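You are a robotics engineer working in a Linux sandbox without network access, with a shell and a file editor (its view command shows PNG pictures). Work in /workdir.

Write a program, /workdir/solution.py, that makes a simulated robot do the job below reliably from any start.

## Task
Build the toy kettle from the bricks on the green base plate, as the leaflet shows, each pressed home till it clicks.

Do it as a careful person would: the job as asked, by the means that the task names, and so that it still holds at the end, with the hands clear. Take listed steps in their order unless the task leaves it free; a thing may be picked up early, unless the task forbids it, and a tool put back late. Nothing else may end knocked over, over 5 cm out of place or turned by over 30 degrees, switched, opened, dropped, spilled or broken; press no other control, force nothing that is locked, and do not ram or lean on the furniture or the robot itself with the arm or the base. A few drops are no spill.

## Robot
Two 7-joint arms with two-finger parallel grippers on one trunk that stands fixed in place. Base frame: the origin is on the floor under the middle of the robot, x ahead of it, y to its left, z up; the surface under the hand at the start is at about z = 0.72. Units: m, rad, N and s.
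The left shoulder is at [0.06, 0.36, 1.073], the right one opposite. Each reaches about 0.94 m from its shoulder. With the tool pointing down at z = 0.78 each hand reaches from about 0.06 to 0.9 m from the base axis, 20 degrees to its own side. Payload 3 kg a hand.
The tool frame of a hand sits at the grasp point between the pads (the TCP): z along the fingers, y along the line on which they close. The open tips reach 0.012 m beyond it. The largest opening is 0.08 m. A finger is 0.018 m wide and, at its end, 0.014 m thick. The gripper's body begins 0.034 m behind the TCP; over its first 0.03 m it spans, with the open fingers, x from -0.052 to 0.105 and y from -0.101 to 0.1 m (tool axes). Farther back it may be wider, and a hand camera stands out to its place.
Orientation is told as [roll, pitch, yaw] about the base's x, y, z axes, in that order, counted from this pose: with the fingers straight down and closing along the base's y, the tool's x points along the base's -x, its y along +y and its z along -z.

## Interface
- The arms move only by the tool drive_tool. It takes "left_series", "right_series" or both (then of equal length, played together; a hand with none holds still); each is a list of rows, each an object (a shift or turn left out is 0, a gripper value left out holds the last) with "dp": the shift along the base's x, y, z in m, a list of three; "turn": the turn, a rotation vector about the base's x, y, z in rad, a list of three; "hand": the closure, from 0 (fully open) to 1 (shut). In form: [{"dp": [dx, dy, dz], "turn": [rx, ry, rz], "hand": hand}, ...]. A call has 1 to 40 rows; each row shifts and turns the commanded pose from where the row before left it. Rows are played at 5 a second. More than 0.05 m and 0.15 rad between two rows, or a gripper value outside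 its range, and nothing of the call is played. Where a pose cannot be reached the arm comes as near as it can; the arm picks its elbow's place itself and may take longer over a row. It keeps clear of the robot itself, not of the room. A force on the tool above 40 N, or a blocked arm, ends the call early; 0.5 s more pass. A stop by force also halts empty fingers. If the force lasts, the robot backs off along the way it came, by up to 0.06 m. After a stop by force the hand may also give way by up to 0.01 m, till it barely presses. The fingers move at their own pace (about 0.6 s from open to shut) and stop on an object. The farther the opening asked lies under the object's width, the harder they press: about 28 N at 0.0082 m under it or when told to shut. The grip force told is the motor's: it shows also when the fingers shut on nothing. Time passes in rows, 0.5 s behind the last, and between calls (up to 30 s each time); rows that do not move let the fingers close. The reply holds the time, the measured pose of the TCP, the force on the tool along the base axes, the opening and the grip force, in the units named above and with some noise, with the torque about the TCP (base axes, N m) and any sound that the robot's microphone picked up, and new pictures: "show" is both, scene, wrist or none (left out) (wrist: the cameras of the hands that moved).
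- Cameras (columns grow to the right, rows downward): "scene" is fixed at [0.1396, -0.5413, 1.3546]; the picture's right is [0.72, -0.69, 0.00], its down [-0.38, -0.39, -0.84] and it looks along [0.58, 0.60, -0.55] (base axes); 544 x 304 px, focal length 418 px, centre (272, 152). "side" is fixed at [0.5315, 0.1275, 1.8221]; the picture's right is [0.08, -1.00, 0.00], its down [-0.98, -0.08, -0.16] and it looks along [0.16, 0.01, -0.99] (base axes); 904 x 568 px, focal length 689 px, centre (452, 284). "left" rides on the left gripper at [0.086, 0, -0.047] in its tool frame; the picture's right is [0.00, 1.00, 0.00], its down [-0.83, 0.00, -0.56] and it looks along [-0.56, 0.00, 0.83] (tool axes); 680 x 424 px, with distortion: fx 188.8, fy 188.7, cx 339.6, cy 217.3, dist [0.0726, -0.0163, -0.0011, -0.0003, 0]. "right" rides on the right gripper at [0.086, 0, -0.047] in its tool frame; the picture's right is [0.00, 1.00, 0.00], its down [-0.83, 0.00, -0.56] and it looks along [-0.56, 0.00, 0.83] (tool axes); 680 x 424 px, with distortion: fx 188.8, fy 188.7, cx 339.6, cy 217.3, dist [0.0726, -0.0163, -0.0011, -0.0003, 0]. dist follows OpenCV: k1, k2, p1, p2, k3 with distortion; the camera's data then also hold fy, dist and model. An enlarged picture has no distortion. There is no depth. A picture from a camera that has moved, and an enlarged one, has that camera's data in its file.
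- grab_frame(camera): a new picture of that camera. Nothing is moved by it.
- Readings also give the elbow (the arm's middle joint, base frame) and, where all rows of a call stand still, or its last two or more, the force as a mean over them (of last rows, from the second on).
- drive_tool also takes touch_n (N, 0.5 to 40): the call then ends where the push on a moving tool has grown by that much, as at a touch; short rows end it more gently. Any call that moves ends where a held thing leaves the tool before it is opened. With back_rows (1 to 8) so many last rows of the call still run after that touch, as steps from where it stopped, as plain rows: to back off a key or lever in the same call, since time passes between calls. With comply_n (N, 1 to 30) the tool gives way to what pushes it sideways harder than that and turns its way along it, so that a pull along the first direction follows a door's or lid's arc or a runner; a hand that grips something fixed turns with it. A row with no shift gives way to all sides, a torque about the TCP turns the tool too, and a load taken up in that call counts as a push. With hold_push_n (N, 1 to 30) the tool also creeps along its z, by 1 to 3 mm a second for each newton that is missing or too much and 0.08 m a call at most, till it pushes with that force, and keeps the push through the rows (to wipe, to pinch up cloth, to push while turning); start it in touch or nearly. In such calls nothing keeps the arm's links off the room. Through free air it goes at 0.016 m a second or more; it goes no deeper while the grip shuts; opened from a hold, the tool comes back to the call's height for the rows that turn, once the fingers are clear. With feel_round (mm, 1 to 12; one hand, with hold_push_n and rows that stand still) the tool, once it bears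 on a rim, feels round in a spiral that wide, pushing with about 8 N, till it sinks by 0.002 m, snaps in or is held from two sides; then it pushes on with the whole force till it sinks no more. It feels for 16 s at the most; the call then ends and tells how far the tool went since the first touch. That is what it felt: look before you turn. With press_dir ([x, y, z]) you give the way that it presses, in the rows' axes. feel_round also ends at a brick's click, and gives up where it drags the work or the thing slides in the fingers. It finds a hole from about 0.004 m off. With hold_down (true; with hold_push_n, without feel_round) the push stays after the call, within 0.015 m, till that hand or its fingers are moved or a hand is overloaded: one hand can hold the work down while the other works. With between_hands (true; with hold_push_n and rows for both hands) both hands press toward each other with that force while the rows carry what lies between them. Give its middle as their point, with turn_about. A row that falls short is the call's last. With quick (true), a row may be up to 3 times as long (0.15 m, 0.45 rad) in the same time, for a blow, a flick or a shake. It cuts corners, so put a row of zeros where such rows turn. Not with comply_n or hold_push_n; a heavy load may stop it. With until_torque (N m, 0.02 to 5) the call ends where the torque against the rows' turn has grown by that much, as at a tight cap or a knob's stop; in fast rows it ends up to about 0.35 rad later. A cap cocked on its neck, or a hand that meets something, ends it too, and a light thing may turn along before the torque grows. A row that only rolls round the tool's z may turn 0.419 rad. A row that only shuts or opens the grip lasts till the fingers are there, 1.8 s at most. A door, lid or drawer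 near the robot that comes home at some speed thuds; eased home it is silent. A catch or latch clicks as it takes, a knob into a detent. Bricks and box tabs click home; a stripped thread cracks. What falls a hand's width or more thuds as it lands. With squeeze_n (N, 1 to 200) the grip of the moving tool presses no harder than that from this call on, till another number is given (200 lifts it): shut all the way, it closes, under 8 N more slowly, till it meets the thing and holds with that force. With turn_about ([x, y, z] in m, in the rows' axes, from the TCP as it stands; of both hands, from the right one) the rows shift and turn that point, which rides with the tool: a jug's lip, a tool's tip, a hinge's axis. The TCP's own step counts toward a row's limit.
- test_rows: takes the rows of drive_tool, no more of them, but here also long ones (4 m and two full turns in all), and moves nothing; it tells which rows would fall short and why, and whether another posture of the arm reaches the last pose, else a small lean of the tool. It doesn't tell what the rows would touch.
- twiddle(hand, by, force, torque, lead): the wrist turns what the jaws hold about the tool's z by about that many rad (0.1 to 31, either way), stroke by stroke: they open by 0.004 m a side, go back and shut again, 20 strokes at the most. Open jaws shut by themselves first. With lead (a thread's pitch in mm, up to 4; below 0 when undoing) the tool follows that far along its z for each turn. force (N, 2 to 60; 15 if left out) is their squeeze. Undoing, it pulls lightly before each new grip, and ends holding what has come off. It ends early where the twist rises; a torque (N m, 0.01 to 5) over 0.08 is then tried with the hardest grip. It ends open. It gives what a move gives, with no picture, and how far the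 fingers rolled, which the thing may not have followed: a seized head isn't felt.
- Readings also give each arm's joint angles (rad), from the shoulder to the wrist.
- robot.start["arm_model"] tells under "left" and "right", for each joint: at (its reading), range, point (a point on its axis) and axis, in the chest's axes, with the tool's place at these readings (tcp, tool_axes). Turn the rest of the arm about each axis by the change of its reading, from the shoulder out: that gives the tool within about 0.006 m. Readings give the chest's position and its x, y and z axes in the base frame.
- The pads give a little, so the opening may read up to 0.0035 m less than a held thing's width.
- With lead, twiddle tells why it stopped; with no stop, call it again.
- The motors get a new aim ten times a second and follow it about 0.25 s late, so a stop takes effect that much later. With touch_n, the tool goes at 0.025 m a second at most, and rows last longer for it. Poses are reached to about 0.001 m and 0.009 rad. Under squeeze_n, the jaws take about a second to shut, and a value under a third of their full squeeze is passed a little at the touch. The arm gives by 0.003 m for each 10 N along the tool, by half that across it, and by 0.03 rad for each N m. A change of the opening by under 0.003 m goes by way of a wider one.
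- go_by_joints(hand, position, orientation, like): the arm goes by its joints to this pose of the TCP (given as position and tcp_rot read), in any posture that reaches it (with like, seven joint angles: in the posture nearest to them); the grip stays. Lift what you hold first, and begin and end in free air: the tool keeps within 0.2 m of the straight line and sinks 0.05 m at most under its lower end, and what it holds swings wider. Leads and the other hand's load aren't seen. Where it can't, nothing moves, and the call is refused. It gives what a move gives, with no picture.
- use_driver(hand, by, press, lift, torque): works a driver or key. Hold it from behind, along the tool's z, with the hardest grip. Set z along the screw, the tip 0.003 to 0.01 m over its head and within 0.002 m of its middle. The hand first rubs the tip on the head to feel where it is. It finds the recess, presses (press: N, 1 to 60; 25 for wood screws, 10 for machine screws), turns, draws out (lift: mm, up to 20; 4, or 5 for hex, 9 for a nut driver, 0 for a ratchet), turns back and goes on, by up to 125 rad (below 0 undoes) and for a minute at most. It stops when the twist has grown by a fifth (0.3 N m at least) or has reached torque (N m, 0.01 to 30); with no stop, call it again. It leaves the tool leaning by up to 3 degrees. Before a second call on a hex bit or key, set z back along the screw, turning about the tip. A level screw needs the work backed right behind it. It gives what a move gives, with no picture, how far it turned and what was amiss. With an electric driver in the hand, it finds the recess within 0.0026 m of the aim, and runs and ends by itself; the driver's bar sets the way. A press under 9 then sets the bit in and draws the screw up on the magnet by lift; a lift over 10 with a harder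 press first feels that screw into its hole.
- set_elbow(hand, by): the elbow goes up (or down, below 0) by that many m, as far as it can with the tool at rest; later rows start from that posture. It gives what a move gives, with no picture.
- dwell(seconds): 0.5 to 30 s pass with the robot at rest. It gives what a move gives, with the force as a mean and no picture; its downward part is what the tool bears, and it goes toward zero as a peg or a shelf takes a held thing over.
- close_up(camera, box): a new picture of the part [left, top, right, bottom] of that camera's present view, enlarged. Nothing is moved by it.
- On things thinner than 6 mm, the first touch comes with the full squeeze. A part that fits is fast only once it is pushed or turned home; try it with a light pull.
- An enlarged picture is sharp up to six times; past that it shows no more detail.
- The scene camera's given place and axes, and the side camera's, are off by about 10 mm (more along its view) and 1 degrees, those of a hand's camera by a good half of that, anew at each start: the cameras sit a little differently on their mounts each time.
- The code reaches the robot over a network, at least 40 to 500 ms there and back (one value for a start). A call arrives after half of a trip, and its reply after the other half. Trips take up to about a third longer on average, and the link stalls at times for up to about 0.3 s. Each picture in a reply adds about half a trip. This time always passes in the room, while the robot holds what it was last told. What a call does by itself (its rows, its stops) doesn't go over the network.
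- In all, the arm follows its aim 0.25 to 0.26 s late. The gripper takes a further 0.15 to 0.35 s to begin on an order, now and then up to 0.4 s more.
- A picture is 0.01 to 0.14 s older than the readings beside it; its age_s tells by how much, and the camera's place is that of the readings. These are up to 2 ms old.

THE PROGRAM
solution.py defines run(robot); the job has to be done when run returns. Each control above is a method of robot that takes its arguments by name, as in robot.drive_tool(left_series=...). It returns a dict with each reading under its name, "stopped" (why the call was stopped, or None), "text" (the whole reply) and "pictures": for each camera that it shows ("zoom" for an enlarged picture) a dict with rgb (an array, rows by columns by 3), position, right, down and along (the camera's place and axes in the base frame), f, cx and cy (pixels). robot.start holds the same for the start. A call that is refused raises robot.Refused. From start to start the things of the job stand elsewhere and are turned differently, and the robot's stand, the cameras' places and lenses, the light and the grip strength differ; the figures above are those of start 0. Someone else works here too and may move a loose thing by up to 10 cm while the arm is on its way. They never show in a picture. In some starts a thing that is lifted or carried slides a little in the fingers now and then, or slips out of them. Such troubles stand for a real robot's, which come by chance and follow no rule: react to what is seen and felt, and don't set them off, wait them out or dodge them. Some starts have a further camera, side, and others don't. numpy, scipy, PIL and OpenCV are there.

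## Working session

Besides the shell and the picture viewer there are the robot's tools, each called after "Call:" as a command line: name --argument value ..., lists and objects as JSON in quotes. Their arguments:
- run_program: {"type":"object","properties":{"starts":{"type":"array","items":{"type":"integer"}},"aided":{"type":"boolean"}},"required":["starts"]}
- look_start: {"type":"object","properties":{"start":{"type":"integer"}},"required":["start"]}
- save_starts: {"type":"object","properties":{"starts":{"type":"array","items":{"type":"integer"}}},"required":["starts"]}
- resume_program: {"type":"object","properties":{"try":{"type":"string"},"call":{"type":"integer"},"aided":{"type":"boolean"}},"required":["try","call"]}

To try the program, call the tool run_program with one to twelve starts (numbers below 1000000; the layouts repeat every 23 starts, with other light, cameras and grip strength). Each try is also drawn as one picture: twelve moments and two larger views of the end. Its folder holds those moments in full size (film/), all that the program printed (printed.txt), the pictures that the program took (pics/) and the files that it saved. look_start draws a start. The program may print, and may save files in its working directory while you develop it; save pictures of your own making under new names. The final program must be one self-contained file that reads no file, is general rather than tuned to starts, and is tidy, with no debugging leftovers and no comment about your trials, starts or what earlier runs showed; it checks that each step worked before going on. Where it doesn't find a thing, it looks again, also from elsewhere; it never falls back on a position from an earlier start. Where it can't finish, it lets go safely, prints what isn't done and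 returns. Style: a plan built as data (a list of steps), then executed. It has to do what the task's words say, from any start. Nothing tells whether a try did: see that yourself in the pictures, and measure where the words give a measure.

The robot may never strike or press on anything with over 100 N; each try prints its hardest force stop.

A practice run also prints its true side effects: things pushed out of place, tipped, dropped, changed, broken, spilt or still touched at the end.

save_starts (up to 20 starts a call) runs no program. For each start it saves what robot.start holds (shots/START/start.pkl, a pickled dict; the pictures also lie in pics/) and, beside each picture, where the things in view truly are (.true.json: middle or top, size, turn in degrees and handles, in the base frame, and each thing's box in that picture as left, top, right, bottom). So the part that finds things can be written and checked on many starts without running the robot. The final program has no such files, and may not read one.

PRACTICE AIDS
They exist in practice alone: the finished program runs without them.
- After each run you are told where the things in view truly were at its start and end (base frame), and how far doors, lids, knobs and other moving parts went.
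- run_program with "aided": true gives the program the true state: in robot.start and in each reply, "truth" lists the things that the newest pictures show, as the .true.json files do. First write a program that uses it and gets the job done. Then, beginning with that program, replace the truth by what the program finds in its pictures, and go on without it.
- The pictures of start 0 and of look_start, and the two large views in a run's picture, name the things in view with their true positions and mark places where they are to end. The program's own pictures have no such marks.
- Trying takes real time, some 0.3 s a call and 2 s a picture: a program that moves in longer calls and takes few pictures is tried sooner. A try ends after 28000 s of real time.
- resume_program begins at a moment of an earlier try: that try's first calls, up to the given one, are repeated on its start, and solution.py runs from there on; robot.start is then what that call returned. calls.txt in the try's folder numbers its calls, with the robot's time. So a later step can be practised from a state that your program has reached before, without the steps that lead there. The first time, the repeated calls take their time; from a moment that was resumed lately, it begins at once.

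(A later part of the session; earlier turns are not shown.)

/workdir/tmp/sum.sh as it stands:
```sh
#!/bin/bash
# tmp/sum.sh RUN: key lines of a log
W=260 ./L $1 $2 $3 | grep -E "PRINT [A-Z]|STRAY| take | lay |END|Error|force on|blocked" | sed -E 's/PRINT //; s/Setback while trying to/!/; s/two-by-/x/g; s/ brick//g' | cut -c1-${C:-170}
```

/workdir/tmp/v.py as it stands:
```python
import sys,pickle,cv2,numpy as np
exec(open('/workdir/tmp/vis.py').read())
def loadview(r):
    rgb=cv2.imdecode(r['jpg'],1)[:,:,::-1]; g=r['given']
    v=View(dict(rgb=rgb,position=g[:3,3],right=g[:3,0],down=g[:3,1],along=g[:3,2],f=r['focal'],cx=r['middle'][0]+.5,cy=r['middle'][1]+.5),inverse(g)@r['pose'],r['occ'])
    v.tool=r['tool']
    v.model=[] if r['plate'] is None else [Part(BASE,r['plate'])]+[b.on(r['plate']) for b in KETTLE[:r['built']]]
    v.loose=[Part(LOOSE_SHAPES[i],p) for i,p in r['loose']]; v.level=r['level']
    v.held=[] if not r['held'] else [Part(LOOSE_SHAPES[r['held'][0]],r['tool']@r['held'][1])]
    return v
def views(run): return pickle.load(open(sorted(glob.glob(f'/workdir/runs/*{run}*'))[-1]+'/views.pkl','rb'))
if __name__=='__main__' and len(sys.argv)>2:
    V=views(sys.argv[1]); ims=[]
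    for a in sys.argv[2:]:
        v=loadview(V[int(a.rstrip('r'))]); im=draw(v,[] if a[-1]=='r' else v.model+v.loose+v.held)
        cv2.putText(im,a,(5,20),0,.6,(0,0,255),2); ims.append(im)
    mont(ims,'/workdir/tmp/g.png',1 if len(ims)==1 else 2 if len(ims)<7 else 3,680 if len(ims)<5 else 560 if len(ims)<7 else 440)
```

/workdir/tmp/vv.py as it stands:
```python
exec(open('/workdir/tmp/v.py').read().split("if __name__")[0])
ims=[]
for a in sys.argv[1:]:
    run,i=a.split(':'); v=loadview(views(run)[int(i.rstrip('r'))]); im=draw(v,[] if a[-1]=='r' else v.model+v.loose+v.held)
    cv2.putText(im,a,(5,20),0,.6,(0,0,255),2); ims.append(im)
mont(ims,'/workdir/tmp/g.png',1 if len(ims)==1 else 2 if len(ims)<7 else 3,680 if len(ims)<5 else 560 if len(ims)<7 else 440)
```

Call:
run_program --starts '[88,89,90,91,92,93,94,95,96,97,98]'

```text
start 88: the program ran to its end; ended at 709 s after 367 calls; force stops 0; side effects: none; picture: runs/030_start88/film.png
truly, at the start (base frame, m): green base plate middle [0.777, 0.09, 0.725], turned -60.0 degrees; red two-by-six brick middle [0.759, -0.288, 0.732], turned -71.0 degrees; red two-by-eight brick middle [0.753, 0.306, 0.732], turned -87.0 degrees; white two-by-two brick middle [0.864, -0.116, 0.732], turned 86.0 degrees; red two-by-two sloped brick middle [0.938, 0.415, 0.732], turned -89.0 degrees; red two-by-two sloped brick middle [0.816, 0.229, 0.732], turned 89.0 degrees; red two-by-two sloped brick middle [0.82, 0.359, 0.732], turned -70.0 degrees; yellow two-by-two building plate middle [0.692, -0.038, 0.725], turned -75.0 degrees; blue one-by-two brick middle [0.698, 0.343, 0.732], turned 80.0 degrees; blue one-by-two brick middle [0.634, 0.351, 0.732], turned 68.0 degrees; blue two-by-four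 arch brick middle [0.768, -0.091, 0.732], turned -103.0 degrees; yellow two-by-two building plate middle [0.623, 0.282, 0.725], turned 89.0 degrees
truly, at the end (base frame, m): green base plate middle [0.777, 0.091, 0.725], turned -61.0 degrees; red two-by-six brick middle [0.769, 0.105, 0.738], turned -61.0 degrees; red two-by-eight brick middle [0.777, 0.091, 0.757], turned -61.0 degrees; white two-by-two brick middle [0.769, 0.105, 0.777], turned 29.0 degrees; red two-by-two sloped brick middle [0.801, 0.049, 0.777], turned 119.0 degrees; red two-by-two sloped brick middle [0.754, 0.132, 0.777], turned 119.0 degrees; red two-by-two sloped brick middle [0.785, 0.077, 0.777], turned -61.0 degrees; yellow two-by-two building plate middle [0.769, 0.105, 0.789], turned -61.0 degrees; blue one-by-two brick middle [0.781, 0.084, 0.796], turned 29.0 degrees; blue one-by-two brick middle [0.758, 0.125, 0.796], turned 29.0 degrees; blue two-by-four arch brick middle [0.769, 0.104, 0.815], turned -61.0 degrees; yellow two-by-two building plate middle [0.809, 0.035, 0.789], turned 120.0 degrees
! set the red sloped at column 2: the red sloped met something on its way down
The kettle is built.

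start 89: the program ran to its end; ended at 773 s after 441 calls; force stops 2, the hardest at 40 N; side effects: none; picture: runs/030_start89/film.png
truly, at the start (base frame, m): green base plate middle [0.769, 0.037, 0.725], turned -100.0 degrees; red two-by-six brick middle [0.811, -0.263, 0.732], turned -80.0 degrees; red two-by-eight brick middle [0.758, 0.354, 0.732], turned -74.0 degrees; white two-by-two brick middle [0.791, -0.113, 0.732], turned 109.0 degrees; red two-by-two sloped brick middle [0.935, 0.303, 0.732], turned -107.0 degrees; red two-by-two sloped brick middle [0.753, 0.229, 0.732], turned 62.0 degrees; red two-by-two sloped brick middle [0.879, 0.308, 0.732], turned -61.0 degrees; yellow two-by-two building plate middle [0.686, -0.15, 0.725], turned -85.0 degrees; blue one-by-two brick middle [0.693, 0.371, 0.732], turned 116.0 degrees; blue one-by-two brick middle [0.704, 0.457, 0.732], turned 98.0 degrees; blue two-by-four arch brick middle [0.634, -0.048, 0.732], turned -78.0 degrees; yellow two-by-two building plate middle [0.669, 0.224, 0.725], turned 73.0 degrees
truly, at the end (base frame, m): green base plate middle [0.769, 0.038, 0.725], turned -101.0 degrees; red two-by-six brick middle [0.772, 0.053, 0.738], turned -101.0 degrees; red two-by-eight brick middle [0.769, 0.038, 0.757], turned -101.0 degrees; white two-by-two brick middle [0.772, 0.053, 0.776], turned 79.0 degrees; red two-by-two sloped brick middle [0.766, 0.022, 0.776], turned -101.0 degrees; red two-by-two sloped brick middle [0.778, 0.085, 0.777], turned 79.0 degrees; red two-by-two sloped brick middle [0.76, -0.009, 0.776], turned 79.0 degrees; yellow two-by-two building plate middle [0.772, 0.053, 0.789], turned -101.0 degrees; blue one-by-two brick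 middle [0.767, 0.03, 0.796], turned -11.0 degrees; blue one-by-two brick middle [0.776, 0.077, 0.796], turned -11.0 degrees; blue two-by-four arch brick middle [0.772, 0.053, 0.815], turned -101.0 degrees; yellow two-by-two building plate middle [0.757, -0.025, 0.789], turned -11.0 degrees
! bring the parts and the plate within reach: the red xsix is not where it was
! set the red sloped at column 8: the red sloped met something on its way down
The kettle is built.

start 90: the program ran to its end; ended at 619 s after 355 calls; force stops 2, the hardest at 40 N; side effects: none; picture: runs/030_start90/film.png
truly, at the start (base frame, m): green base plate middle [0.781, 0.106, 0.725], turned -84.0 degrees; red two-by-six brick middle [0.768, -0.275, 0.732], turned -95.0 degrees; red two-by-eight brick middle [0.755, 0.423, 0.732], turned -114.0 degrees; white two-by-two brick middle [0.864, -0.116, 0.732], turned 106.0 degrees; red two-by-two sloped brick middle [0.856, 0.454, 0.732], turned -97.0 degrees; red two-by-two sloped brick middle [0.828, 0.24, 0.732], turned 101.0 degrees; red two-by-two sloped brick middle [0.734, 0.238, 0.732], turned -80.0 degrees; yellow two-by-two building plate middle [0.638, -0.034, 0.725], turned -87.0 degrees; blue one-by-two brick middle [0.771, 0.3, 0.732], turned 78.0 degrees; blue one-by-two brick middle [0.616, 0.314, 0.732], turned 106.0 degrees; blue two-by-four arch brick middle [0.746, -0.125, 0.732], turned -107.0 degrees; yellow two-by-two building plate middle [0.677, 0.226, 0.725], turned 130.0 degrees
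truly, at the end (base frame, m): green base plate middle [0.76, 0.124, 0.725], turned -85.0 degrees; red two-by-six brick middle [0.759, 0.14, 0.738], turned -86.0 degrees; red two-by-eight brick middle [0.76, 0.124, 0.757], turned -86.0 degrees; white two-by-two brick middle [0.759, 0.14, 0.777], turned 94.0 degrees; red two-by-two sloped brick middle [0.764, 0.076, 0.777], turned 94.0 degrees; red two-by-two sloped brick middle [0.757, 0.172, 0.777], turned 94.0 degrees; red two-by-two sloped brick middle [0.762, 0.108, 0.777], turned -86.0 degrees; yellow two-by-two building plate middle [0.765, 0.06, 0.789], turned -85.0 degrees; blue one-by-two brick middle [0.757, 0.164, 0.796], turned 4.0 degrees; blue one-by-two brick middle [0.761, 0.116, 0.796], turned 4.0 degrees; blue two-by-four arch brick middle [0.759, 0.14, 0.815], turned -86.0 degrees; yellow two-by-two building plate middle [0.759, 0.14, 0.789], turned 94.0 degrees
The kettle is built.

start 91: the program ran to its end; ended at 549 s after 339 calls; force stops 1, the hardest at 40 N; side effects: none; picture: runs/030_start91/film.png
truly, at the start (base frame, m): green base plate middle [0.754, 0.096, 0.725], turned -66.0 degrees; red two-by-six brick middle [0.766, -0.268, 0.732], turned -61.0 degrees; red two-by-eight brick middle [0.761, 0.369, 0.732], turned -90.0 degrees; white two-by-two brick middle [0.847, -0.11, 0.732], turned 69.0 degrees; red two-by-two sloped brick middle [0.934, 0.382, 0.732], turned -111.0 degrees; red two-by-two sloped brick middle [0.842, 0.241, 0.732], turned 97.0 degrees; red two-by-two sloped brick middle [0.844, 0.388, 0.732], turned -75.0 degrees; yellow two-by-two building plate middle [0.708, -0.157, 0.725], turned -68.0 degrees; blue one-by-two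 brick middle [0.626, 0.288, 0.732], turned 58.0 degrees; blue one-by-two brick middle [0.714, 0.486, 0.732], turned 65.0 degrees; blue two-by-four arch brick middle [0.746, -0.086, 0.732], turned -105.0 degrees; yellow two-by-two building plate middle [0.689, 0.316, 0.725], turned 77.0 degrees
truly, at the end (base frame, m): green base plate middle [0.756, 0.1, 0.725], turned -66.0 degrees; red two-by-six brick middle [0.75, 0.115, 0.738], turned -66.0 degrees; red two-by-eight brick middle [0.756, 0.1, 0.757], turned -66.0 degrees; white two-by-two brick middle [0.749, 0.115, 0.777], turned 114.0 degrees; red two-by-two sloped brick middle [0.952, 0.38, 0.732], turned -85.0 degrees; red two-by-two sloped brick middle [0.736, 0.144, 0.777], turned 114.0 degrees; red two-by-two sloped brick middle [0.763, 0.086, 0.776], turned -66.0 degrees; yellow two-by-two building plate middle [0.749, 0.115, 0.789], turned -66.0 degrees; blue one-by-two brick middle [0.626, 0.288, 0.732], turned 58.0 degrees; blue one-by-two brick middle [0.714, 0.486, 0.732], turned 65.0 degrees; blue two-by-four arch brick middle [0.742, -0.132, 0.732], turned -88.0 degrees; yellow two-by-two building plate middle [0.689, 0.316, 0.725], turned 77.0 degrees
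! bring the parts and the plate within reach: the fingers missed the red sloped
! set the red sloped at column 8: the red sloped cannot be reached
! set the red sloped at column 8: the red sloped cannot be reached
! set the red sloped at column 8: the red sloped cannot be reached
! set the red sloped at column 8: the red sloped cannot be reached
! set the red sloped at column 8: the red sloped cannot be reached
! set the red sloped at column 8: the red sloped cannot be reached
! set the red sloped at column 8: the red sloped cannot be reached
! set the red sloped at column 8: the red sloped cannot be reached
Not done: set the red sloped at column 8; set the blue one-by-two at column 3; set the blue one-by-two at colu

start 92: the program ran to its end; ended at 649 s after 360 calls; force stops 1, the hardest at 40 N; side effects: none; picture: runs/030_start92/film.png
truly, at the start (base frame, m): green base plate middle [0.742, 0.093, 0.725], turned -98.0 degrees; red two-by-six brick middle [0.798, -0.287, 0.732], turned -96.0 degrees; red two-by-eight brick middle [0.769, 0.264, 0.732], turned -79.0 degrees; white two-by-two brick middle [0.856, -0.145, 0.732], turned 112.0 degrees; red two-by-two sloped brick middle [0.778, 0.471, 0.732], turned -94.0 degrees; red two-by-two sloped brick middle [0.855, 0.261, 0.732], turned 124.0 degrees; red two-by-two sloped brick middle [0.848, 0.336, 0.732], turned -83.0 degrees; yellow two-by-two building plate middle [0.792, -0.166, 0.725], turned -67.0 degrees; blue one-by-two brick middle [0.633, 0.334, 0.732], turned 84.0 degrees; blue one-by-two brick middle [0.614, 0.421, 0.732], turned 73.0 degrees; blue two-by-four arch brick middle [0.763, -0.081, 0.732], turned -54.0 degrees; yellow two-by-two building plate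 middle [0.679, 0.292, 0.725], turned 86.0 degrees
truly, at the end (base frame, m): green base plate middle [0.74, 0.106, 0.725], turned -101.0 degrees; red two-by-six brick middle [0.743, 0.122, 0.738], turned -101.0 degrees; red two-by-eight brick middle [0.74, 0.106, 0.757], turned -101.0 degrees; white two-by-two brick middle [0.743, 0.122, 0.776], turned 79.0 degrees; red two-by-two sloped brick middle [0.731, 0.059, 0.777], turned 79.0 degrees; red two-by-two sloped brick middle [0.749, 0.153, 0.776], turned 79.0 degrees; red two-by-two sloped brick middle [0.737, 0.09, 0.777], turned -101.0 degrees; yellow two-by-two building plate middle [0.743, 0.122, 0.789], turned -101.0 degrees; blue one-by-two brick middle [0.739, 0.098, 0.796], turned -11.0 degrees; blue one-by-two brick middle [0.747, 0.145, 0.796], turned -11.0 degrees; blue two-by-four arch brick middle [0.743, 0.122, 0.815], turned -101.0 degrees; yellow two-by-two building plate middle [0.728, 0.043, 0.789], turned 79.0 degrees
The kettle is built.

start 93: the program ran to its end; ended at 702 s after 396 calls; force stops 2, the hardest at 40 N; side effects: none; picture: runs/030_start93/film.png
truly, at the start (base frame, m): green base plate middle [0.748, 0.081, 0.725], turned -125.0 degrees; red two-by-six brick middle [0.658, -0.236, 0.732], turned -56.0 degrees; red two-by-eight brick middle [0.743, 0.408, 0.732], turned -101.0 degrees; white two-by-two brick middle [0.744, -0.071, 0.732], turned 106.0 degrees; red two-by-two sloped brick middle [0.914, 0.39, 0.732], turned -57.0 degrees; red two-by-two sloped brick middle [0.814, 0.231, 0.732], turned 122.0 degrees; red two-by-two sloped brick middle [0.824, 0.397, 0.732], turned -103.0 degrees; yellow two-by-two building plate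 middle [0.708, -0.135, 0.725], turned -85.0 degrees; blue one-by-two brick middle [0.642, 0.373, 0.732], turned 97.0 degrees; blue one-by-two brick middle [0.687, 0.464, 0.732], turned 80.0 degrees; blue two-by-four arch brick middle [0.89, -0.079, 0.732], turned -78.0 degrees; yellow two-by-two building plate middle [0.666, 0.275, 0.725], turned 90.0 degrees; toy kettle leaflet middle [1.049, -0.028, 0.853], turned -92.0 degrees
truly, at the end (base frame, m): green base plate middle [0.753, 0.088, 0.725], turned -124.0 degrees; red two-by-six brick middle [0.762, 0.101, 0.738], turned -124.0 degrees; red two-by-eight brick middle [0.753, 0.088, 0.757], turned -124.0 degrees; white two-by-two brick middle [0.762, 0.101, 0.776], turned 56.0 degrees; red two-by-two sloped brick middle [0.744, 0.075, 0.776], turned -124.0 degrees; red two-by-two sloped brick middle [0.78, 0.128, 0.776], turned 55.0 degrees; red two-by-two sloped brick middle [0.726, 0.048, 0.776], turned 56.0 degrees; yellow two-by-two building plate middle [0.762, 0.101, 0.789], turned -124.0 degrees; blue one-by-two brick middle [0.748, 0.081, 0.796], turned -34.0 degrees; blue one-by-two brick middle [0.775, 0.121, 0.796], turned -35.0 degrees; blue two-by-four arch brick middle [0.762, 0.101, 0.815], turned -124.0 degrees; yellow two-by-two building plate middle [0.717, 0.035, 0.789], turned 56.0 degrees
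! set the red xeight at column 2: the part slipped out of the fingers
! set the white xtwo at column 4: the part slipped out of the fingers
The kettle is built.

start 94: the program ran to its end; ended at 776 s after 399 calls; force stops 0; side effects: none; picture: runs/030_start94/film.png
truly, at the start (base frame, m): green base plate middle [0.786, 0.051, 0.725], turned -89.0 degrees; red two-by-six brick middle [0.845, -0.194, 0.732], turned -66.0 degrees; red two-by-eight brick middle [0.755, 0.314, 0.732], turned -108.0 degrees; white two-by-two brick middle [0.773, -0.087, 0.732], turned 52.0 degrees; red two-by-two sloped brick middle [0.938, 0.323, 0.732], turned -77.0 degrees; red two-by-two sloped brick middle [0.739, 0.201, 0.732], turned 119.0 degrees; red two-by-two sloped brick middle [0.855, 0.34, 0.732], turned -92.0 degrees; yellow two-by-two building plate middle [0.654, -0.105, 0.725], turned -118.0 degrees; blue one-by-two brick middle [0.72, 0.428, 0.732], turned 60.0 degrees; blue one-by-two brick middle [0.644, 0.35, 0.732], turned 120.0 degrees; blue two-by-four arch brick middle [0.663, -0.013, 0.732], turned -97.0 degrees; yellow two-by-two building plate middle [0.659, 0.212, 0.725], turned 68.0 degrees
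truly, at the end (base frame, m): green base plate middle [0.784, 0.05, 0.725], turned -88.0 degrees; red two-by-six brick middle [0.784, 0.066, 0.738], turned -88.0 degrees; red two-by-eight brick middle [0.784, 0.05, 0.757], turned -88.0 degrees; white two-by-two brick middle [0.784, 0.066, 0.777], turned 92.0 degrees; red two-by-two sloped brick middle [0.785, 0.034, 0.777], turned -88.0 degrees; red two-by-two sloped brick middle [0.783, 0.098, 0.777], turned 92.0 degrees; red two-by-two sloped brick middle [0.786, 0.002, 0.777], turned 92.0 degrees; yellow two-by-two building plate middle [0.784, 0.066, 0.789], turned -88.0 degrees; blue one-by-two brick middle [0.783, 0.09, 0.796], turned 2.0 degrees; blue one-by-two brick middle [0.784, 0.042, 0.796], turned 2.0 degrees; blue two-by-four arch brick middle [0.784, 0.066, 0.815], turned -88.0 degrees; yellow two-by-two building plate middle [0.786, -0.013, 0.789], turned 2.0 degrees
! set the red sloped at column 2: the red sloped is not as it should be in the fingers
The kettle is built.

start 95: the program ran to its end; ended at 772 s after 467 calls; force stops 0; side effects: none; picture: runs/030_start95/film.png
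truly, at the start (base frame, m): green base plate middle [0.784, 0.062, 0.725], turned -58.0 degrees; red two-by-six brick middle [0.7, -0.278, 0.732], turned -78.0 degrees; red two-by-eight brick middle [0.757, 0.39, 0.732], turned -112.0 degrees; white two-by-two brick middle [0.824, -0.114, 0.732], turned 72.0 degrees; red two-by-two sloped brick middle [0.888, 0.429, 0.732], turned -92.0 degrees; red two-by-two sloped brick middle [0.76, 0.192, 0.732], turned 112.0 degrees; red two-by-two sloped brick middle [0.859, 0.278, 0.732], turned -83.0 degrees; yellow two-by-two building plate middle [0.649, -0.037, 0.725], turned -104.0 degrees; blue one-by-two brick middle [0.646, 0.373, 0.732], turned 86.0 degrees; blue one-by-two brick middle [0.691, 0.462, 0.732], turned 108.0 degrees; blue two-by-four arch brick middle [0.759, -0.152, 0.732], turned -85.0 degrees; yellow two-by-two building plate middle [0.628, 0.166, 0.725], turned 106.0 degrees
truly, at the end (base frame, m): green base plate middle [0.784, 0.062, 0.725], turned -57.0 degrees; red two-by-six brick middle [0.776, 0.076, 0.738], turned -57.0 degrees; red two-by-eight brick middle [0.784, 0.062, 0.757], turned -57.0 degrees; white two-by-two brick middle [0.776, 0.076, 0.777], turned 123.0 degrees; red two-by-two sloped brick middle [0.811, 0.022, 0.776], turned 123.0 degrees; red two-by-two sloped brick middle [0.758, 0.102, 0.777], turned 123.0 degrees; red two-by-two sloped brick middle [0.793, 0.049, 0.777], turned -57.0 degrees; yellow two-by-two building plate middle [0.82, 0.009, 0.789], turned -57.0 degrees; blue one-by-two brick middle [0.762, 0.096, 0.796], turned 33.0 degrees; blue one-by-two brick middle [0.789, 0.056, 0.796], turned 33.0 degrees; blue two-by-four arch brick middle [0.776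, 0.076, 0.815], turned 123.0 degrees; yellow two-by-two building plate middle [0.776, 0.076, 0.789], turned 123.0 degrees
! bring the parts and the plate within reach: the part slipped out of the fingers
The kettle is built.

start 96: the program ran to its end; ended at 794 s after 428 calls; force stops 2, the hardest at 40 N; side effects: none; picture: runs/030_start96/film.png
truly, at the start (base frame, m): green base plate middle [0.75, 0.105, 0.725], turned -97.0 degrees; red two-by-six brick middle [0.676, -0.27, 0.732], turned -105.0 degrees; red two-by-eight brick middle [0.741, 0.415, 0.732], turned -96.0 degrees; white two-by-two brick middle [0.797, -0.081, 0.732], turned 111.0 degrees; red two-by-two sloped brick middle [0.886, 0.47, 0.732], turned -90.0 degrees; red two-by-two sloped brick middle [0.926, 0.299, 0.732], turned 84.0 degrees; red two-by-two sloped brick middle [0.767, 0.26, 0.732], turned -94.0 degrees; yellow two-by-two building plate middle [0.672, -0.021, 0.725], turned -58.0 degrees; blue one-by-two brick middle [0.76, 0.311, 0.732], turned 60.0 degrees; blue one-by-two brick middle [0.679, 0.393, 0.732], turned 98.0 degrees; blue two-by-four arch brick middle [0.851, -0.009, 0.732], turned -85.0 degrees; yellow two-by-two building plate middle [0.705, 0.289, 0.725], turned 83.0 degrees
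truly, at the end (base frame, m): green base plate middle [0.75, 0.114, 0.725], turned -97.0 degrees; red two-by-six brick middle [0.752, 0.13, 0.738], turned -97.0 degrees; red two-by-eight brick middle [0.75, 0.114, 0.757], turned -97.0 degrees; white two-by-two brick middle [0.752, 0.13, 0.776], turned 83.0 degrees; red two-by-two sloped brick middle [0.745, 0.067, 0.776], turned 83.0 degrees; red two-by-two sloped brick middle [0.756, 0.162, 0.777], turned 83.0 degrees; red two-by-two sloped brick middle [0.748, 0.098, 0.776], turned -97.0 degrees; yellow two-by-two building plate middle [0.743, 0.051, 0.789], turned 174.0 degrees; blue one-by-two brick middle [0.755, 0.154, 0.796], turned -7.0 degrees; blue one-by-two brick middle [0.749, 0.106, 0.796], turned -6.0 degrees; blue two-by-four arch brick middle [0.752, 0.13, 0.815], turned -97.0 degrees; yellow two-by-two building plate middle [0.752, 0.13, 0.789], turned -7.0 degrees
! set the red xsix at column 2: the part slipped out of the fingers
The kettle is built.

start 97: the program ran to its end; ended at 854 s after 432 calls; force stops 0; side effects: none; picture: runs/030_start97/film.png
truly, at the start (base frame, m): green base plate middle [0.818, 0.097, 0.725], turned -86.0 degrees; red two-by-six brick middle [0.671, -0.204, 0.732], turned -56.0 degrees; red two-by-eight brick middle [0.748, 0.36, 0.732], turned -76.0 degrees; white two-by-two brick middle [0.821, -0.144, 0.732], turned 102.0 degrees; red two-by-two sloped brick middle [0.927, 0.319, 0.732], turned -115.0 degrees; red two-by-two sloped brick middle [0.854, 0.297, 0.732], turned 109.0 degrees; red two-by-two sloped brick middle [0.845, 0.373, 0.732], turned -63.0 degrees; yellow two-by-two building plate middle [0.646,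 0.004, 0.725], turned -105.0 degrees; blue one-by-two brick middle [0.694, 0.345, 0.732], turned 93.0 degrees; blue one-by-two brick middle [0.715, 0.483, 0.732], turned 80.0 degrees; blue two-by-four arch brick middle [0.711, -0.017, 0.732], turned -73.0 degrees; yellow two-by-two building plate middle [0.671, 0.19, 0.725], turned 122.0 degrees
truly, at the end (base frame, m): green base plate middle [0.819, 0.097, 0.725], turned -84.0 degrees; red two-by-six brick middle [0.817, 0.113, 0.738], turned -84.0 degrees; red two-by-eight brick middle [0.819, 0.097, 0.757], turned -84.0 degrees; white two-by-two brick middle [0.817, 0.113, 0.777], turned 96.0 degrees; red two-by-two sloped brick middle [0.824, 0.049, 0.776], turned 96.0 degrees; red two-by-two sloped brick middle [0.813, 0.145, 0.777], turned 96.0 degrees; red two-by-two sloped brick middle [0.82, 0.081, 0.776], turned -84.0 degrees; yellow two-by-two building plate middle [0.826, 0.033, 0.789], turned -83.0 degrees; blue one-by-two brick middle [0.819, 0.089, 0.796], turned 6.0 degrees; blue one-by-two brick middle [0.814, 0.137, 0.796], turned 6.0 degrees; blue two-by-four arch brick middle [0.817, 0.113, 0.815], turned -84.0 degrees; yellow two-by-two building plate middle [0.817, 0.113, 0.789], turned 96.0 degrees
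! bring the parts and the plate within reach: the white xtwo is not where it was
The kettle is built.

start 98: the program ran to its end; ended at 604 s after 367 calls; force stops 1, the hardest at 40 N; side effects: none; picture: runs/030_start98/film.png
truly, at the start (base frame, m): green base plate middle [0.808, 0.105, 0.725], turned -63.0 degrees; red two-by-six brick middle [0.763, -0.285, 0.732], turned -53.0 degrees; red two-by-eight brick middle [0.775, 0.331, 0.732], turned -91.0 degrees; white two-by-two brick middle [0.749, -0.136, 0.732], turned 115.0 degrees; red two-by-two sloped brick middle [0.88, 0.332, 0.732], turned -89.0 degrees; red two-by-two sloped brick middle [0.91, 0.262, 0.732], turned 90.0 degrees; red two-by-two sloped brick middle [0.724, 0.388, 0.732], turned -72.0 degrees; yellow two-by-two building plate middle [0.682, -0.128, 0.725], turned -83.0 degrees; blue one-by-two brick middle [0.686, 0.238, 0.732], turned 84.0 degrees; blue one-by-two brick middle [0.752, 0.459, 0.732], turned 110.0 degrees; blue two-by-four arch brick middle [0.724, -0.04, 0.732], turned -85.0 degrees; yellow two-by-two building plate middle [0.646, 0.305, 0.725], turned 76.0 degrees
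truly, at the end (base frame, m): green base plate middle [0.807, 0.103, 0.725], turned -62.0 degrees; red two-by-six brick middle [0.8, 0.117, 0.738], turned -62.0 degrees; red two-by-eight brick middle [0.807, 0.103, 0.757], turned -62.0 degrees; white two-by-two brick middle [0.8, 0.117, 0.776], turned 118.0 degrees; red two-by-two sloped brick middle [0.815, 0.089, 0.777], turned -62.0 degrees; red two-by-two sloped brick middle [0.785, 0.145, 0.777], turned 118.0 degrees; red two-by-two sloped brick middle [0.83, 0.061, 0.776], turned 118.0 degrees; yellow two-by-two building plate middle [0.838, 0.047, 0.789], turned -61.0 degrees; blue one-by-two brick middle [0.788, 0.138, 0.796], turned 28.0 degrees; blue one-by-two brick middle [0.811, 0.096, 0.796], turned 28.0 degrees; blue two-by-four arch brick middle [0.8, 0.117, 0.815], turned -62.0 degrees; yellow two-by-two building plate middle [0.8, 0.117, 0.789], turned 28.0 degrees
The kettle is built.
```

```bash
cd /workdir; tmp/sum.sh 030_start91 | head -20; n=$(grep "fingers missed" runs/030_start91/log.txt | head -1 | sed -E 's/.*#([0-9]+) .*/\1/'); W=230 ./L 030_start91 $((n-8)) $((n+14))
```

```text
#89 STRAY red xeight v45..48 7s [760.93 369.17 731.3] face 0 tilt 0 q0.81 e1711 []
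#89 take left <red xeig [760.91 369.17 719.6] -90.4 q0.81> <grip c0.0 [0. 0. 15.4] sw[0. -0. 0.] y0 o42>
#94 lay left [759. 375. 719.51] -90.0
#100 take right <yellow x [706.66 -157.32 719.51] 21.7 q0.90> <grip c0.0 [0. 0. 13.9] sw[0. -0. 0.] y0 o42>
#106 lay right [663. -120. 719.51] 22.5
#112 take right <blue arch bric [744.98 -86.39 719.51] 74.6 q0.87> <grip c0.0 [0. 0. 15.4] sw[0. -0. 0.] y0 o42>
#117 lay right [711. -60. 719.51] 112.5
#123 take right <red xsix [762.98 -268.19 719.51] 118.1 q0.91> <grip c0.0 [0. 0. 15.4] sw[0. -0. 0.] y0 o42>
#128 lay right [603. -180. 719.51] 90.0
#134 take left <red sloped bri [841.87 240.17 719.51] 96.2 q0.76> <grip c0.9 [9.8 0. 15.4] sw[0. -0. 0.] y0 o42>
#142 lay left [807. 240. 719.51] 90.0
#148 take right <white xt [846.22 -111.43 719.51] 68.9 q0.70> <grip c1.7 [0. 0. 17.8] sw[-20. 0. 0.] y90 o42>
#154 lay right [663. 15. 719.51] 67.5
#160 take left <red sloped bri [934.04 380.6 719.51] -110.8 q0.81> <grip c11.3 [-0. -9.8 26.99] sw[27. 19. -0.] y-85 o49>
#166 ! bring the parts and the plate within reach: the fingers missed the red sloped
#176 take left <red xsix [602.8 -180.79 719.51] 89.6 q0.91> <grip c0.0 [0. 0. 19.4] sw[0. -0. 0.] y180 o42>
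#209 take left <red xeig [759.61 375.11 719.51] 90.5 q0.88> <grip c0.0 [16. -0. 15.4] sw[0. -0. 0.] y180 o42>
#237 . l 3 [746.9 110.4 781.4] err [7.09 -2.29 20.49] [-0.45 -1.24 -0.01] F [-0.6, 0.6, 0.8] o0.2 heard: click stops so far: 1, the hardest at 40 N stopped in row 3 (left
#240 take left <white xt [661.88 16.71 719.51] 67.3 q0.96> <grip c0.0 [0. 0. 15.4] sw[0. -0. 0.] y180 o42>
#257 take left <red sloped bri [806.59 240.26 719.51] 90.1 q0.88> <grip c0.0 [0. 0. 15.4] sw[0. -0. 0.] y180 o42>
#158 . r 2 [662.5 16.2 738.3] err [0. 0. 0.] [-0.1 0.04 -0.04] F [0.5, -0.3, 0.3] o41.0 
#159 . r 4 [662.6 15.1 792.9] err [0.1 -1.1 -0.4] [0. 0. 0.] F [0.2, 0.5, 0.1] o41.0 
#159 inspect right .. 0.0350
#160 look right v66 f639
#160 -> [<white two-by-t [661.88 16.71 719.51] 67.3 q0.96>] 
#160 search_fallen 0
#160 search_fallen 1
#160 SNAP 160 step 3
#160 take left <red sloped bri [934.04 380.6 719.51] -110.8 q0.81> <grip c11.3 [-0. -9.8 26.99] sw[27. 19. -0.] y-85 o49>
#161 . r 28 [659.8 -390.7 937.6] err [-0.2 -0.7 -1.91] [-0.11 -0.11 0.11] F [-0.9, -0.5, -0.1] o41.0 
#162 . l 36 [924.9 383.1 798.5] err [0.02 -0.98 -3.] [-0.29 -0.03 0.32] F [-0.3, 0.2, 0.3] o49.1 
#162 inspect left .. 0.0350
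#163 look left v67 f611
#163 -> [<red sloped bri [933.91 381.56 719.51] -110.8 q0.93>] 
#164 . l 3 [925.2 384.9 773.6] err [0.46 -0.14 -0.3] [0.21 -0.28 -0.26] F [0.4, -0.1, 0.4] o49.1 
#165 . l 7 {'touch_n': 5.0} [924.9 384.2 747.3] err [0.16 -0.84 0.8] [0.21 -0.28 -0.26] F [-0.5, -0.1, -0.8] o49.1 
#166 . l 2 [927.1 383.5 755.4] err [2.36 -1.54 8.9] [-0.17 -0.69 -0.37] F [-0.6, -0.5, 10.9] o18.1 
#166 PRINT Setback while trying to bring the parts and the plate within reach: the fingers missed the red sloped brick
#166 recover
#167 . l 2 [927.2 383.5 755.3] err [2.46 -1.54 8.8] [-0.17 -0.69 -0.37] F [-0.1, 0.0, -0.2] o27.9 
#168 . l 4 [925.6 385.3 800.8] err [0.86 0.26 -0.7] [0.26 0.13 0.15] F [0.0, 0.1, 0.3] o27.9 
#168 refind_model
#169 . l 4 [926.1 384.1 878.2] err [1.36 -0.94 -1.31] [0.26 0.13 0.15] F [0.4, 0.3, 0.0] o27.9 
#169 tuck_elbow
#170 -> -0.06
#171 . l 26 [734. 139.6 875.4] err [0.96 -1.09 -0.65] [0.06 0.15 -0.15] F [0.0, 0.0, 0.1] o27.9 
#172 look left v68 f389
#173 look left v69 f645
#173 measure_model []
#173 PRINT model 0.92
#173 -> [753.09 96.14 719.51] -65.9
#173 -> [0. 0. 0.] 
#173 SNAP 173 step 3
#174 . l 12 [679.8 298.5 969.6] err [-0.2 -1.5 0.09] [-0.11 0.11 0.11] F [-0.2, 0.4, -0.5] o79.7 
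#175 look left v70 f293
#175 inspect left .. 0.0300
#176 look left v71 f1145
#176 -> [<red sloped bri [952.5 379.38 719.51] -86.0 q0.76>] 
#176 search_fallen 0
#176 search_fallen 1
#176 SNAP 176 step 4
#176 build <red two-by-six c1>
#176 search_fallen 0
#176 search_fallen 1
#176 SNAP 176 step 4
#176 take left <red two-by-six [602.8 -180.79 719.51] 89.6 q0.91> <grip c0.0 [0. 0. 19.4] sw[0. -0. 0.] y180 o42>
#177 . l 16 [602.7 -180. 794.2] err [-0.1 0.79 0.29] [-0.29 0. -0.01] F [0.3, -0.8, 0.2] o41.8 
#177 inspect left .. 0.0350
#178 look left v72 f381
#178 -> [<red two-by-six [603.57 -182.13 719.51] 89.7 q0.88> <yellow two-by- [663.88 -118.63 719.51] 22.3 q0.86>] 
#179 . l 3 [604.7 -180.6 766.2] err [1.13 1.53 -0.11] [-0.29 0. -0.11] F [-0.2, -0.1, -0.6] o41.8 
#180 . l 7 {'touch_n': 5.0} [603.7 -182.4 739.2] err [0.13 -0.27 0.29] [0.17 -0.17 -0.11] F [0.0, 0.0, -0.3] o41.8 
```

```bash
cd /workdir && for s in 88 89; do n=$(grep "met something" runs/030_start$s/log.txt | head -1 | sed -E 's/.*#([0-9]+) .*/\1/'); echo == $s; W=230 ./L 030_start$s $((n-12)) $((n+1)); done
```

```text
== 88
#185 look left v59 f421
#185 measure_model [<white two-by-t [720.87 124.05 764.32] -60.2 q0.00>] <white two-by-t c3>
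#185 PRINT model 0.78
#185 -> [726.97 108.88 719.52] -60.1
#185 -> False 
#185 SNAP 185 step 7
#185 build <red sloped bri c1>
#185 search_fallen 0
#185 search_fallen 1
#185 SNAP 185 step 7
#185 take left <red sloped bri [816.42 228.53 719.52] 89.0 q0.78> <grip c0.0 [0. 0. 15.4] sw[0. -0. 0.] y180 o42>
#186 . l 7 [813.6 230.1 790.9] err [-2.82 1.57 0.98] [0.11 -0. -0.3] F [0.3, -0.2, -0.1] o41.0 
#186 inspect left .. 0.0350
#187 look left v60 f536
#187 -> [<red sloped bri [816.21 228.36 719.52] 89.0 q0.87>] 
#188 . l 3 [816.9 229.2 763.5] err [0.69 0.84 1.18] [0.11 -0. 0.21] F [-1.0, 0.7, 0.0] o41.0 
#189 . l 7 {'touch_n': 5.0} [817. 228.1 734.9] err [0.79 -0.26 -0.02] [0.11 -0. 0.21] F [0.1, -0.4, -0.2] o41.0 
#190 . l 2 [817.1 228.2 733.9] err [0.89 -0.16 -1.02] [0.11 -0. 0.21] F [0.5, -0.4, 0.0] o31.2 
#190 seat <red sloped bri c1>
#191 . l 11 [705.1 150.8 829.2] err [3.22 -1.73 3.1] [0.06 -0.1 0.01] F [0.6, -0.4, 0.0] o31.2 rel [-0.61 -1.96 50.5] rot [-0.11 -0. 0.01]
#192 look left v61 f484
#192 fit red sloped q0.72 [0.51 -0.46 0.06]
#192 fit red sloped q0.74 [0.17 0.16 0.33]
#193 look left v62 f472
#193 measure_model [<red sloped bri [706. 150.64 814.78] 119.9 q0.00>]
#193 PRINT model 0.8
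#193 -> [726.89 108.91 719.52] -60.1
#194 . l 3 [700.1 153.5 808.5] err [-1.18 0.46 0.46] [0.09 -0.07 0.02] F [0.7, 0.4, -0.2] o31.2 rel [3.5 0.76 29.86] rot [-0.1 -0.04 0.02]
#194 aim_at <red sloped bri [702.97 150.53 764.32] 119.9 q0.00>
#195 look left v63 f424
#195 fit red sloped q0.58 [0.03 0.05 0.04]
#195 fit red sloped q0.68 [-0.65 1.22 0.54]
#195 fit red sloped q0.66 [-7.92 13.85 4.06]
#195 fit red sloped q0.67 [-6.53 11.43 4.45]
#195 -> rel [5.14 0.73 30.41] rot [-0.1 -2. 0.06] held [1. 0.25 13.76] 
#196 . l 3 [701.4 152.4 807.4] err [-0.43 0.39 -0.11] [0.15 -0.16 0.07] F [-0.7, -0.7, 0.6] o31.2 rel [3.07 0.13 29.29] rot [-0.21 -0.05 0.07]
#197 . l 6 {'touch_n': 3.0} [700.9 151.7 782.9] err [-0.93 -0.31 -2.41] [-0.36 -0.19 0.06] F [0.2, -0.6, 0.8] o31.2 rel [2.6 0.96 4.78] rot [0.02 0.4 0.06] stopped in row 6 (left hand): TOUCH; the commanded pose now lies on the ro
#197 PRINT Setback while trying to set the red sloped brick at column 2: the red sloped brick met something on its way down
#197 recover
#198 . l 5 [700.9 150.8 837.3] err [0. -0.9 -0.6] [0. 0. 0.] F [-0.6, -0.5, -0.1] o31.2 
#198 refind_model
== 89
#312 look left v101 f464
#312 measure_model [<yellow two-by- [740.57 69.53 783.34] -100.4 q0.00>] <yellow two-by- c3>
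#312 PRINT model 0.73
#312 -> [736.35 54.24 719.34] -100.6
#312 -> False 
#312 SNAP 312 step 10
#312 build <red sloped bri c7>
#312 search_fallen 0
#312 search_fallen 1
#312 SNAP 312 step 10
#312 take left <red sloped bri [806.41 480.34 719.34] -67.6 q0.75> <grip c0.0 [0. 0. 15.4] sw[0. -0. 0.] y180 o42>
#313 . l 33 [805.2 482.6 789.4] err [-1.21 2.26 -0.34] [0.19 -0.17 0.07] F [0.2, -0.9, 0.6] o41.6 stops so far: 2, the hardest at 40 N
#313 inspect left .. 0.0350
#314 look left v102 f542
#314 -> [<red sloped bri [806.04 480.39 719.34] -67.6 q0.81>] 
#315 . l 3 [807.4 480.4 762.8] err [1.36 0.01 0.66] [-0.31 -0. -0.] F [0.3, 0.6, 0.0] o41.6 stops so far: 2, the hardest at 40 N
#316 . l 7 {'touch_n': 5.0} [806.4 480.6 735.1] err [0.36 0.21 0.36] [-0.31 -0. -0.] F [0.6, -0.5, 0.3] o41.6 stops so far: 2, the hardest at 40 N
#317 . l 2 [806.6 480.1 735.1] err [0.56 -0.29 0.36] [0.06 0.15 -0.] F [0.3, 0.3, 0.3] o30.7 stops so far: 2, the hardest at 40 N
#317 seat <red sloped bri c7>
#318 . l 36 [728.4 6.7 834.3] err [1.21 1.64 0.6] [-0.02 -0.11 0.24] F [0.5, 0.7, 0.3] o30.7 rel [-0.67 -0.93 54.4] rot [-0.11 -0. 0.24] stops so far: 2, the hardest at 40 N
#319 look left v103 f530
#319 fit red sloped q0.61 [0.13 -0.22 -0.02]
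#319 fit red sloped q0.62 [0.18 0.07 -0.02]
#319 fit red sloped q0.62 [2.86 14.79 3.5]
#319 fit red sloped q0.63 [2.31 11.78 3.93]
#320 look left v104 f301
#320 measure_model [<red sloped bri [728.36 6.06 818.51] 79.7 q0.00>]
#320 PRINT model 0.75
#320 -> [736.41 54.71 719.34] -100.5
#321 . l 3 [727.6 6.2 809.8] err [0.47 0.45 0.48] [0.13 -0.05 -0.26] F [-0.3, -0.3, 0.4] o30.7 rel [-1.94 -0.38 29.88] rot [-0.03 -0.13 -0.26] stops so far: 2, the hardest at 40 N
#321 aim_at <red sloped bri [727.63 7.52 764.14] 79.5 q0.00>
#322 look left v105 f443
#322 fit red sloped q0.62 [0.01 -0.03 -0.01]
#322 fit red sloped q0.63 [0.05 0.24 -0.05]
#322 fit red sloped q0.64 [2.84 14.83 3.4]
#322 fit red sloped q0.62 [2.28 11.86 3.88]
#322 -> rel [-1.27 -0.36 29.86] rot [-0.04 -0.15 -0.26] held [-0.69 0.18 15.79] 
#323 . l 3 [727.7 6.2 809.9] err [0.66 1.1 0.57] [0.14 -0.07 -0.26] F [-0.1, -0.2, -0.1] o30.7 rel [-1.26 -0.45 29.96] rot [-0.04 -0.15 -0.26] stops so far: 2, the hardest at 40 N
#324 . l 6 {'touch_n': 3.0} [726.3 5.1 787.6] err [-0.74 0. 0.47] [0.08 -0.05 0.2] F [0.3, -0.1, 0.7] o30.6 rel [-2.61 0.72 7.66] rot [-0.04 -0.09 0.2] stops so far: 2, the hardest at 40 N stopped in row 6 (left hand): TOUCH; the 
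#324 PRINT Setback while trying to set the red sloped brick at column 8: the red sloped brick met something on its way down
#324 recover
#325 . l 5 [727. 4.8 842.1] err [0.7 -0.3 -0.5] [-0.17 0.32 -0.] F [0.4, -0.1, 0.5] o30.6 stops so far: 2, the hardest at 40 N
#325 refind_model
```

```bash
cd /workdir && grep -h "#197 \." runs/030_start88/log.txt | sed -E 's/ +/ /g'; grep -h "#324 \." runs/030_start89/log.txt | sed -E 's/ +/ /g'; echo; for d in runs/028* runs/030*; do grep -h "\. l 6 {'touch_n': 3.0}" $d/log.txt | grep rel | sed -E 's/ +/ /g; s/.*err (\[[^]]*\]).*F (\[[^]]*\]).*rel (\[[^]]*\]).*rot \[[^]]*\]/\1 \2 \3/; s/stops so far: [0-9]+, the hardest at [0-9]+ N//' | cut -c1-100; done | awk '{print}' | sort | uniq | wc -l;  for d in runs/028* runs/030*; do grep -h "{'touch_n': 3.0}" $d/log.txt | grep rel | grep TOUCH | sed -E 's/ +/ /g' | cut -c1-230; done; python tmp/vv.py 030_start88:63 030_start88:63r 030_start89:105 030_start89:105r 030_start91:67 030_start91:71
```

```text
70
 375.9 #197 . l 6 {'touch_n': 3.0} [700.9 151.7 782.9] err [-0.93 -0.31 -2.41] [-0.36 -0.19 0.06] F [0.2, -0.6, 0.8] o31.2 el0.24/0.07 rel [2.6 0.96 4.78] rot [0.02 0.4 0.06] stopped in row 6 (left hand): TOUCH; the commanded pose
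 555.5 #324 . l 6 {'touch_n': 3.0} [726.3 5.1 787.6] err [-0.74 0. 0.47] [ 0.08 -0.05 0.2 ] F [0.3, -0.1, 0.7] o30.6 el0.19/0.06 rel [-2.61 0.72 7.66] rot [-0.04 -0.09 0.2 ] stops so far: 2, the hardest at 40 N stopped in row 6 (l
```

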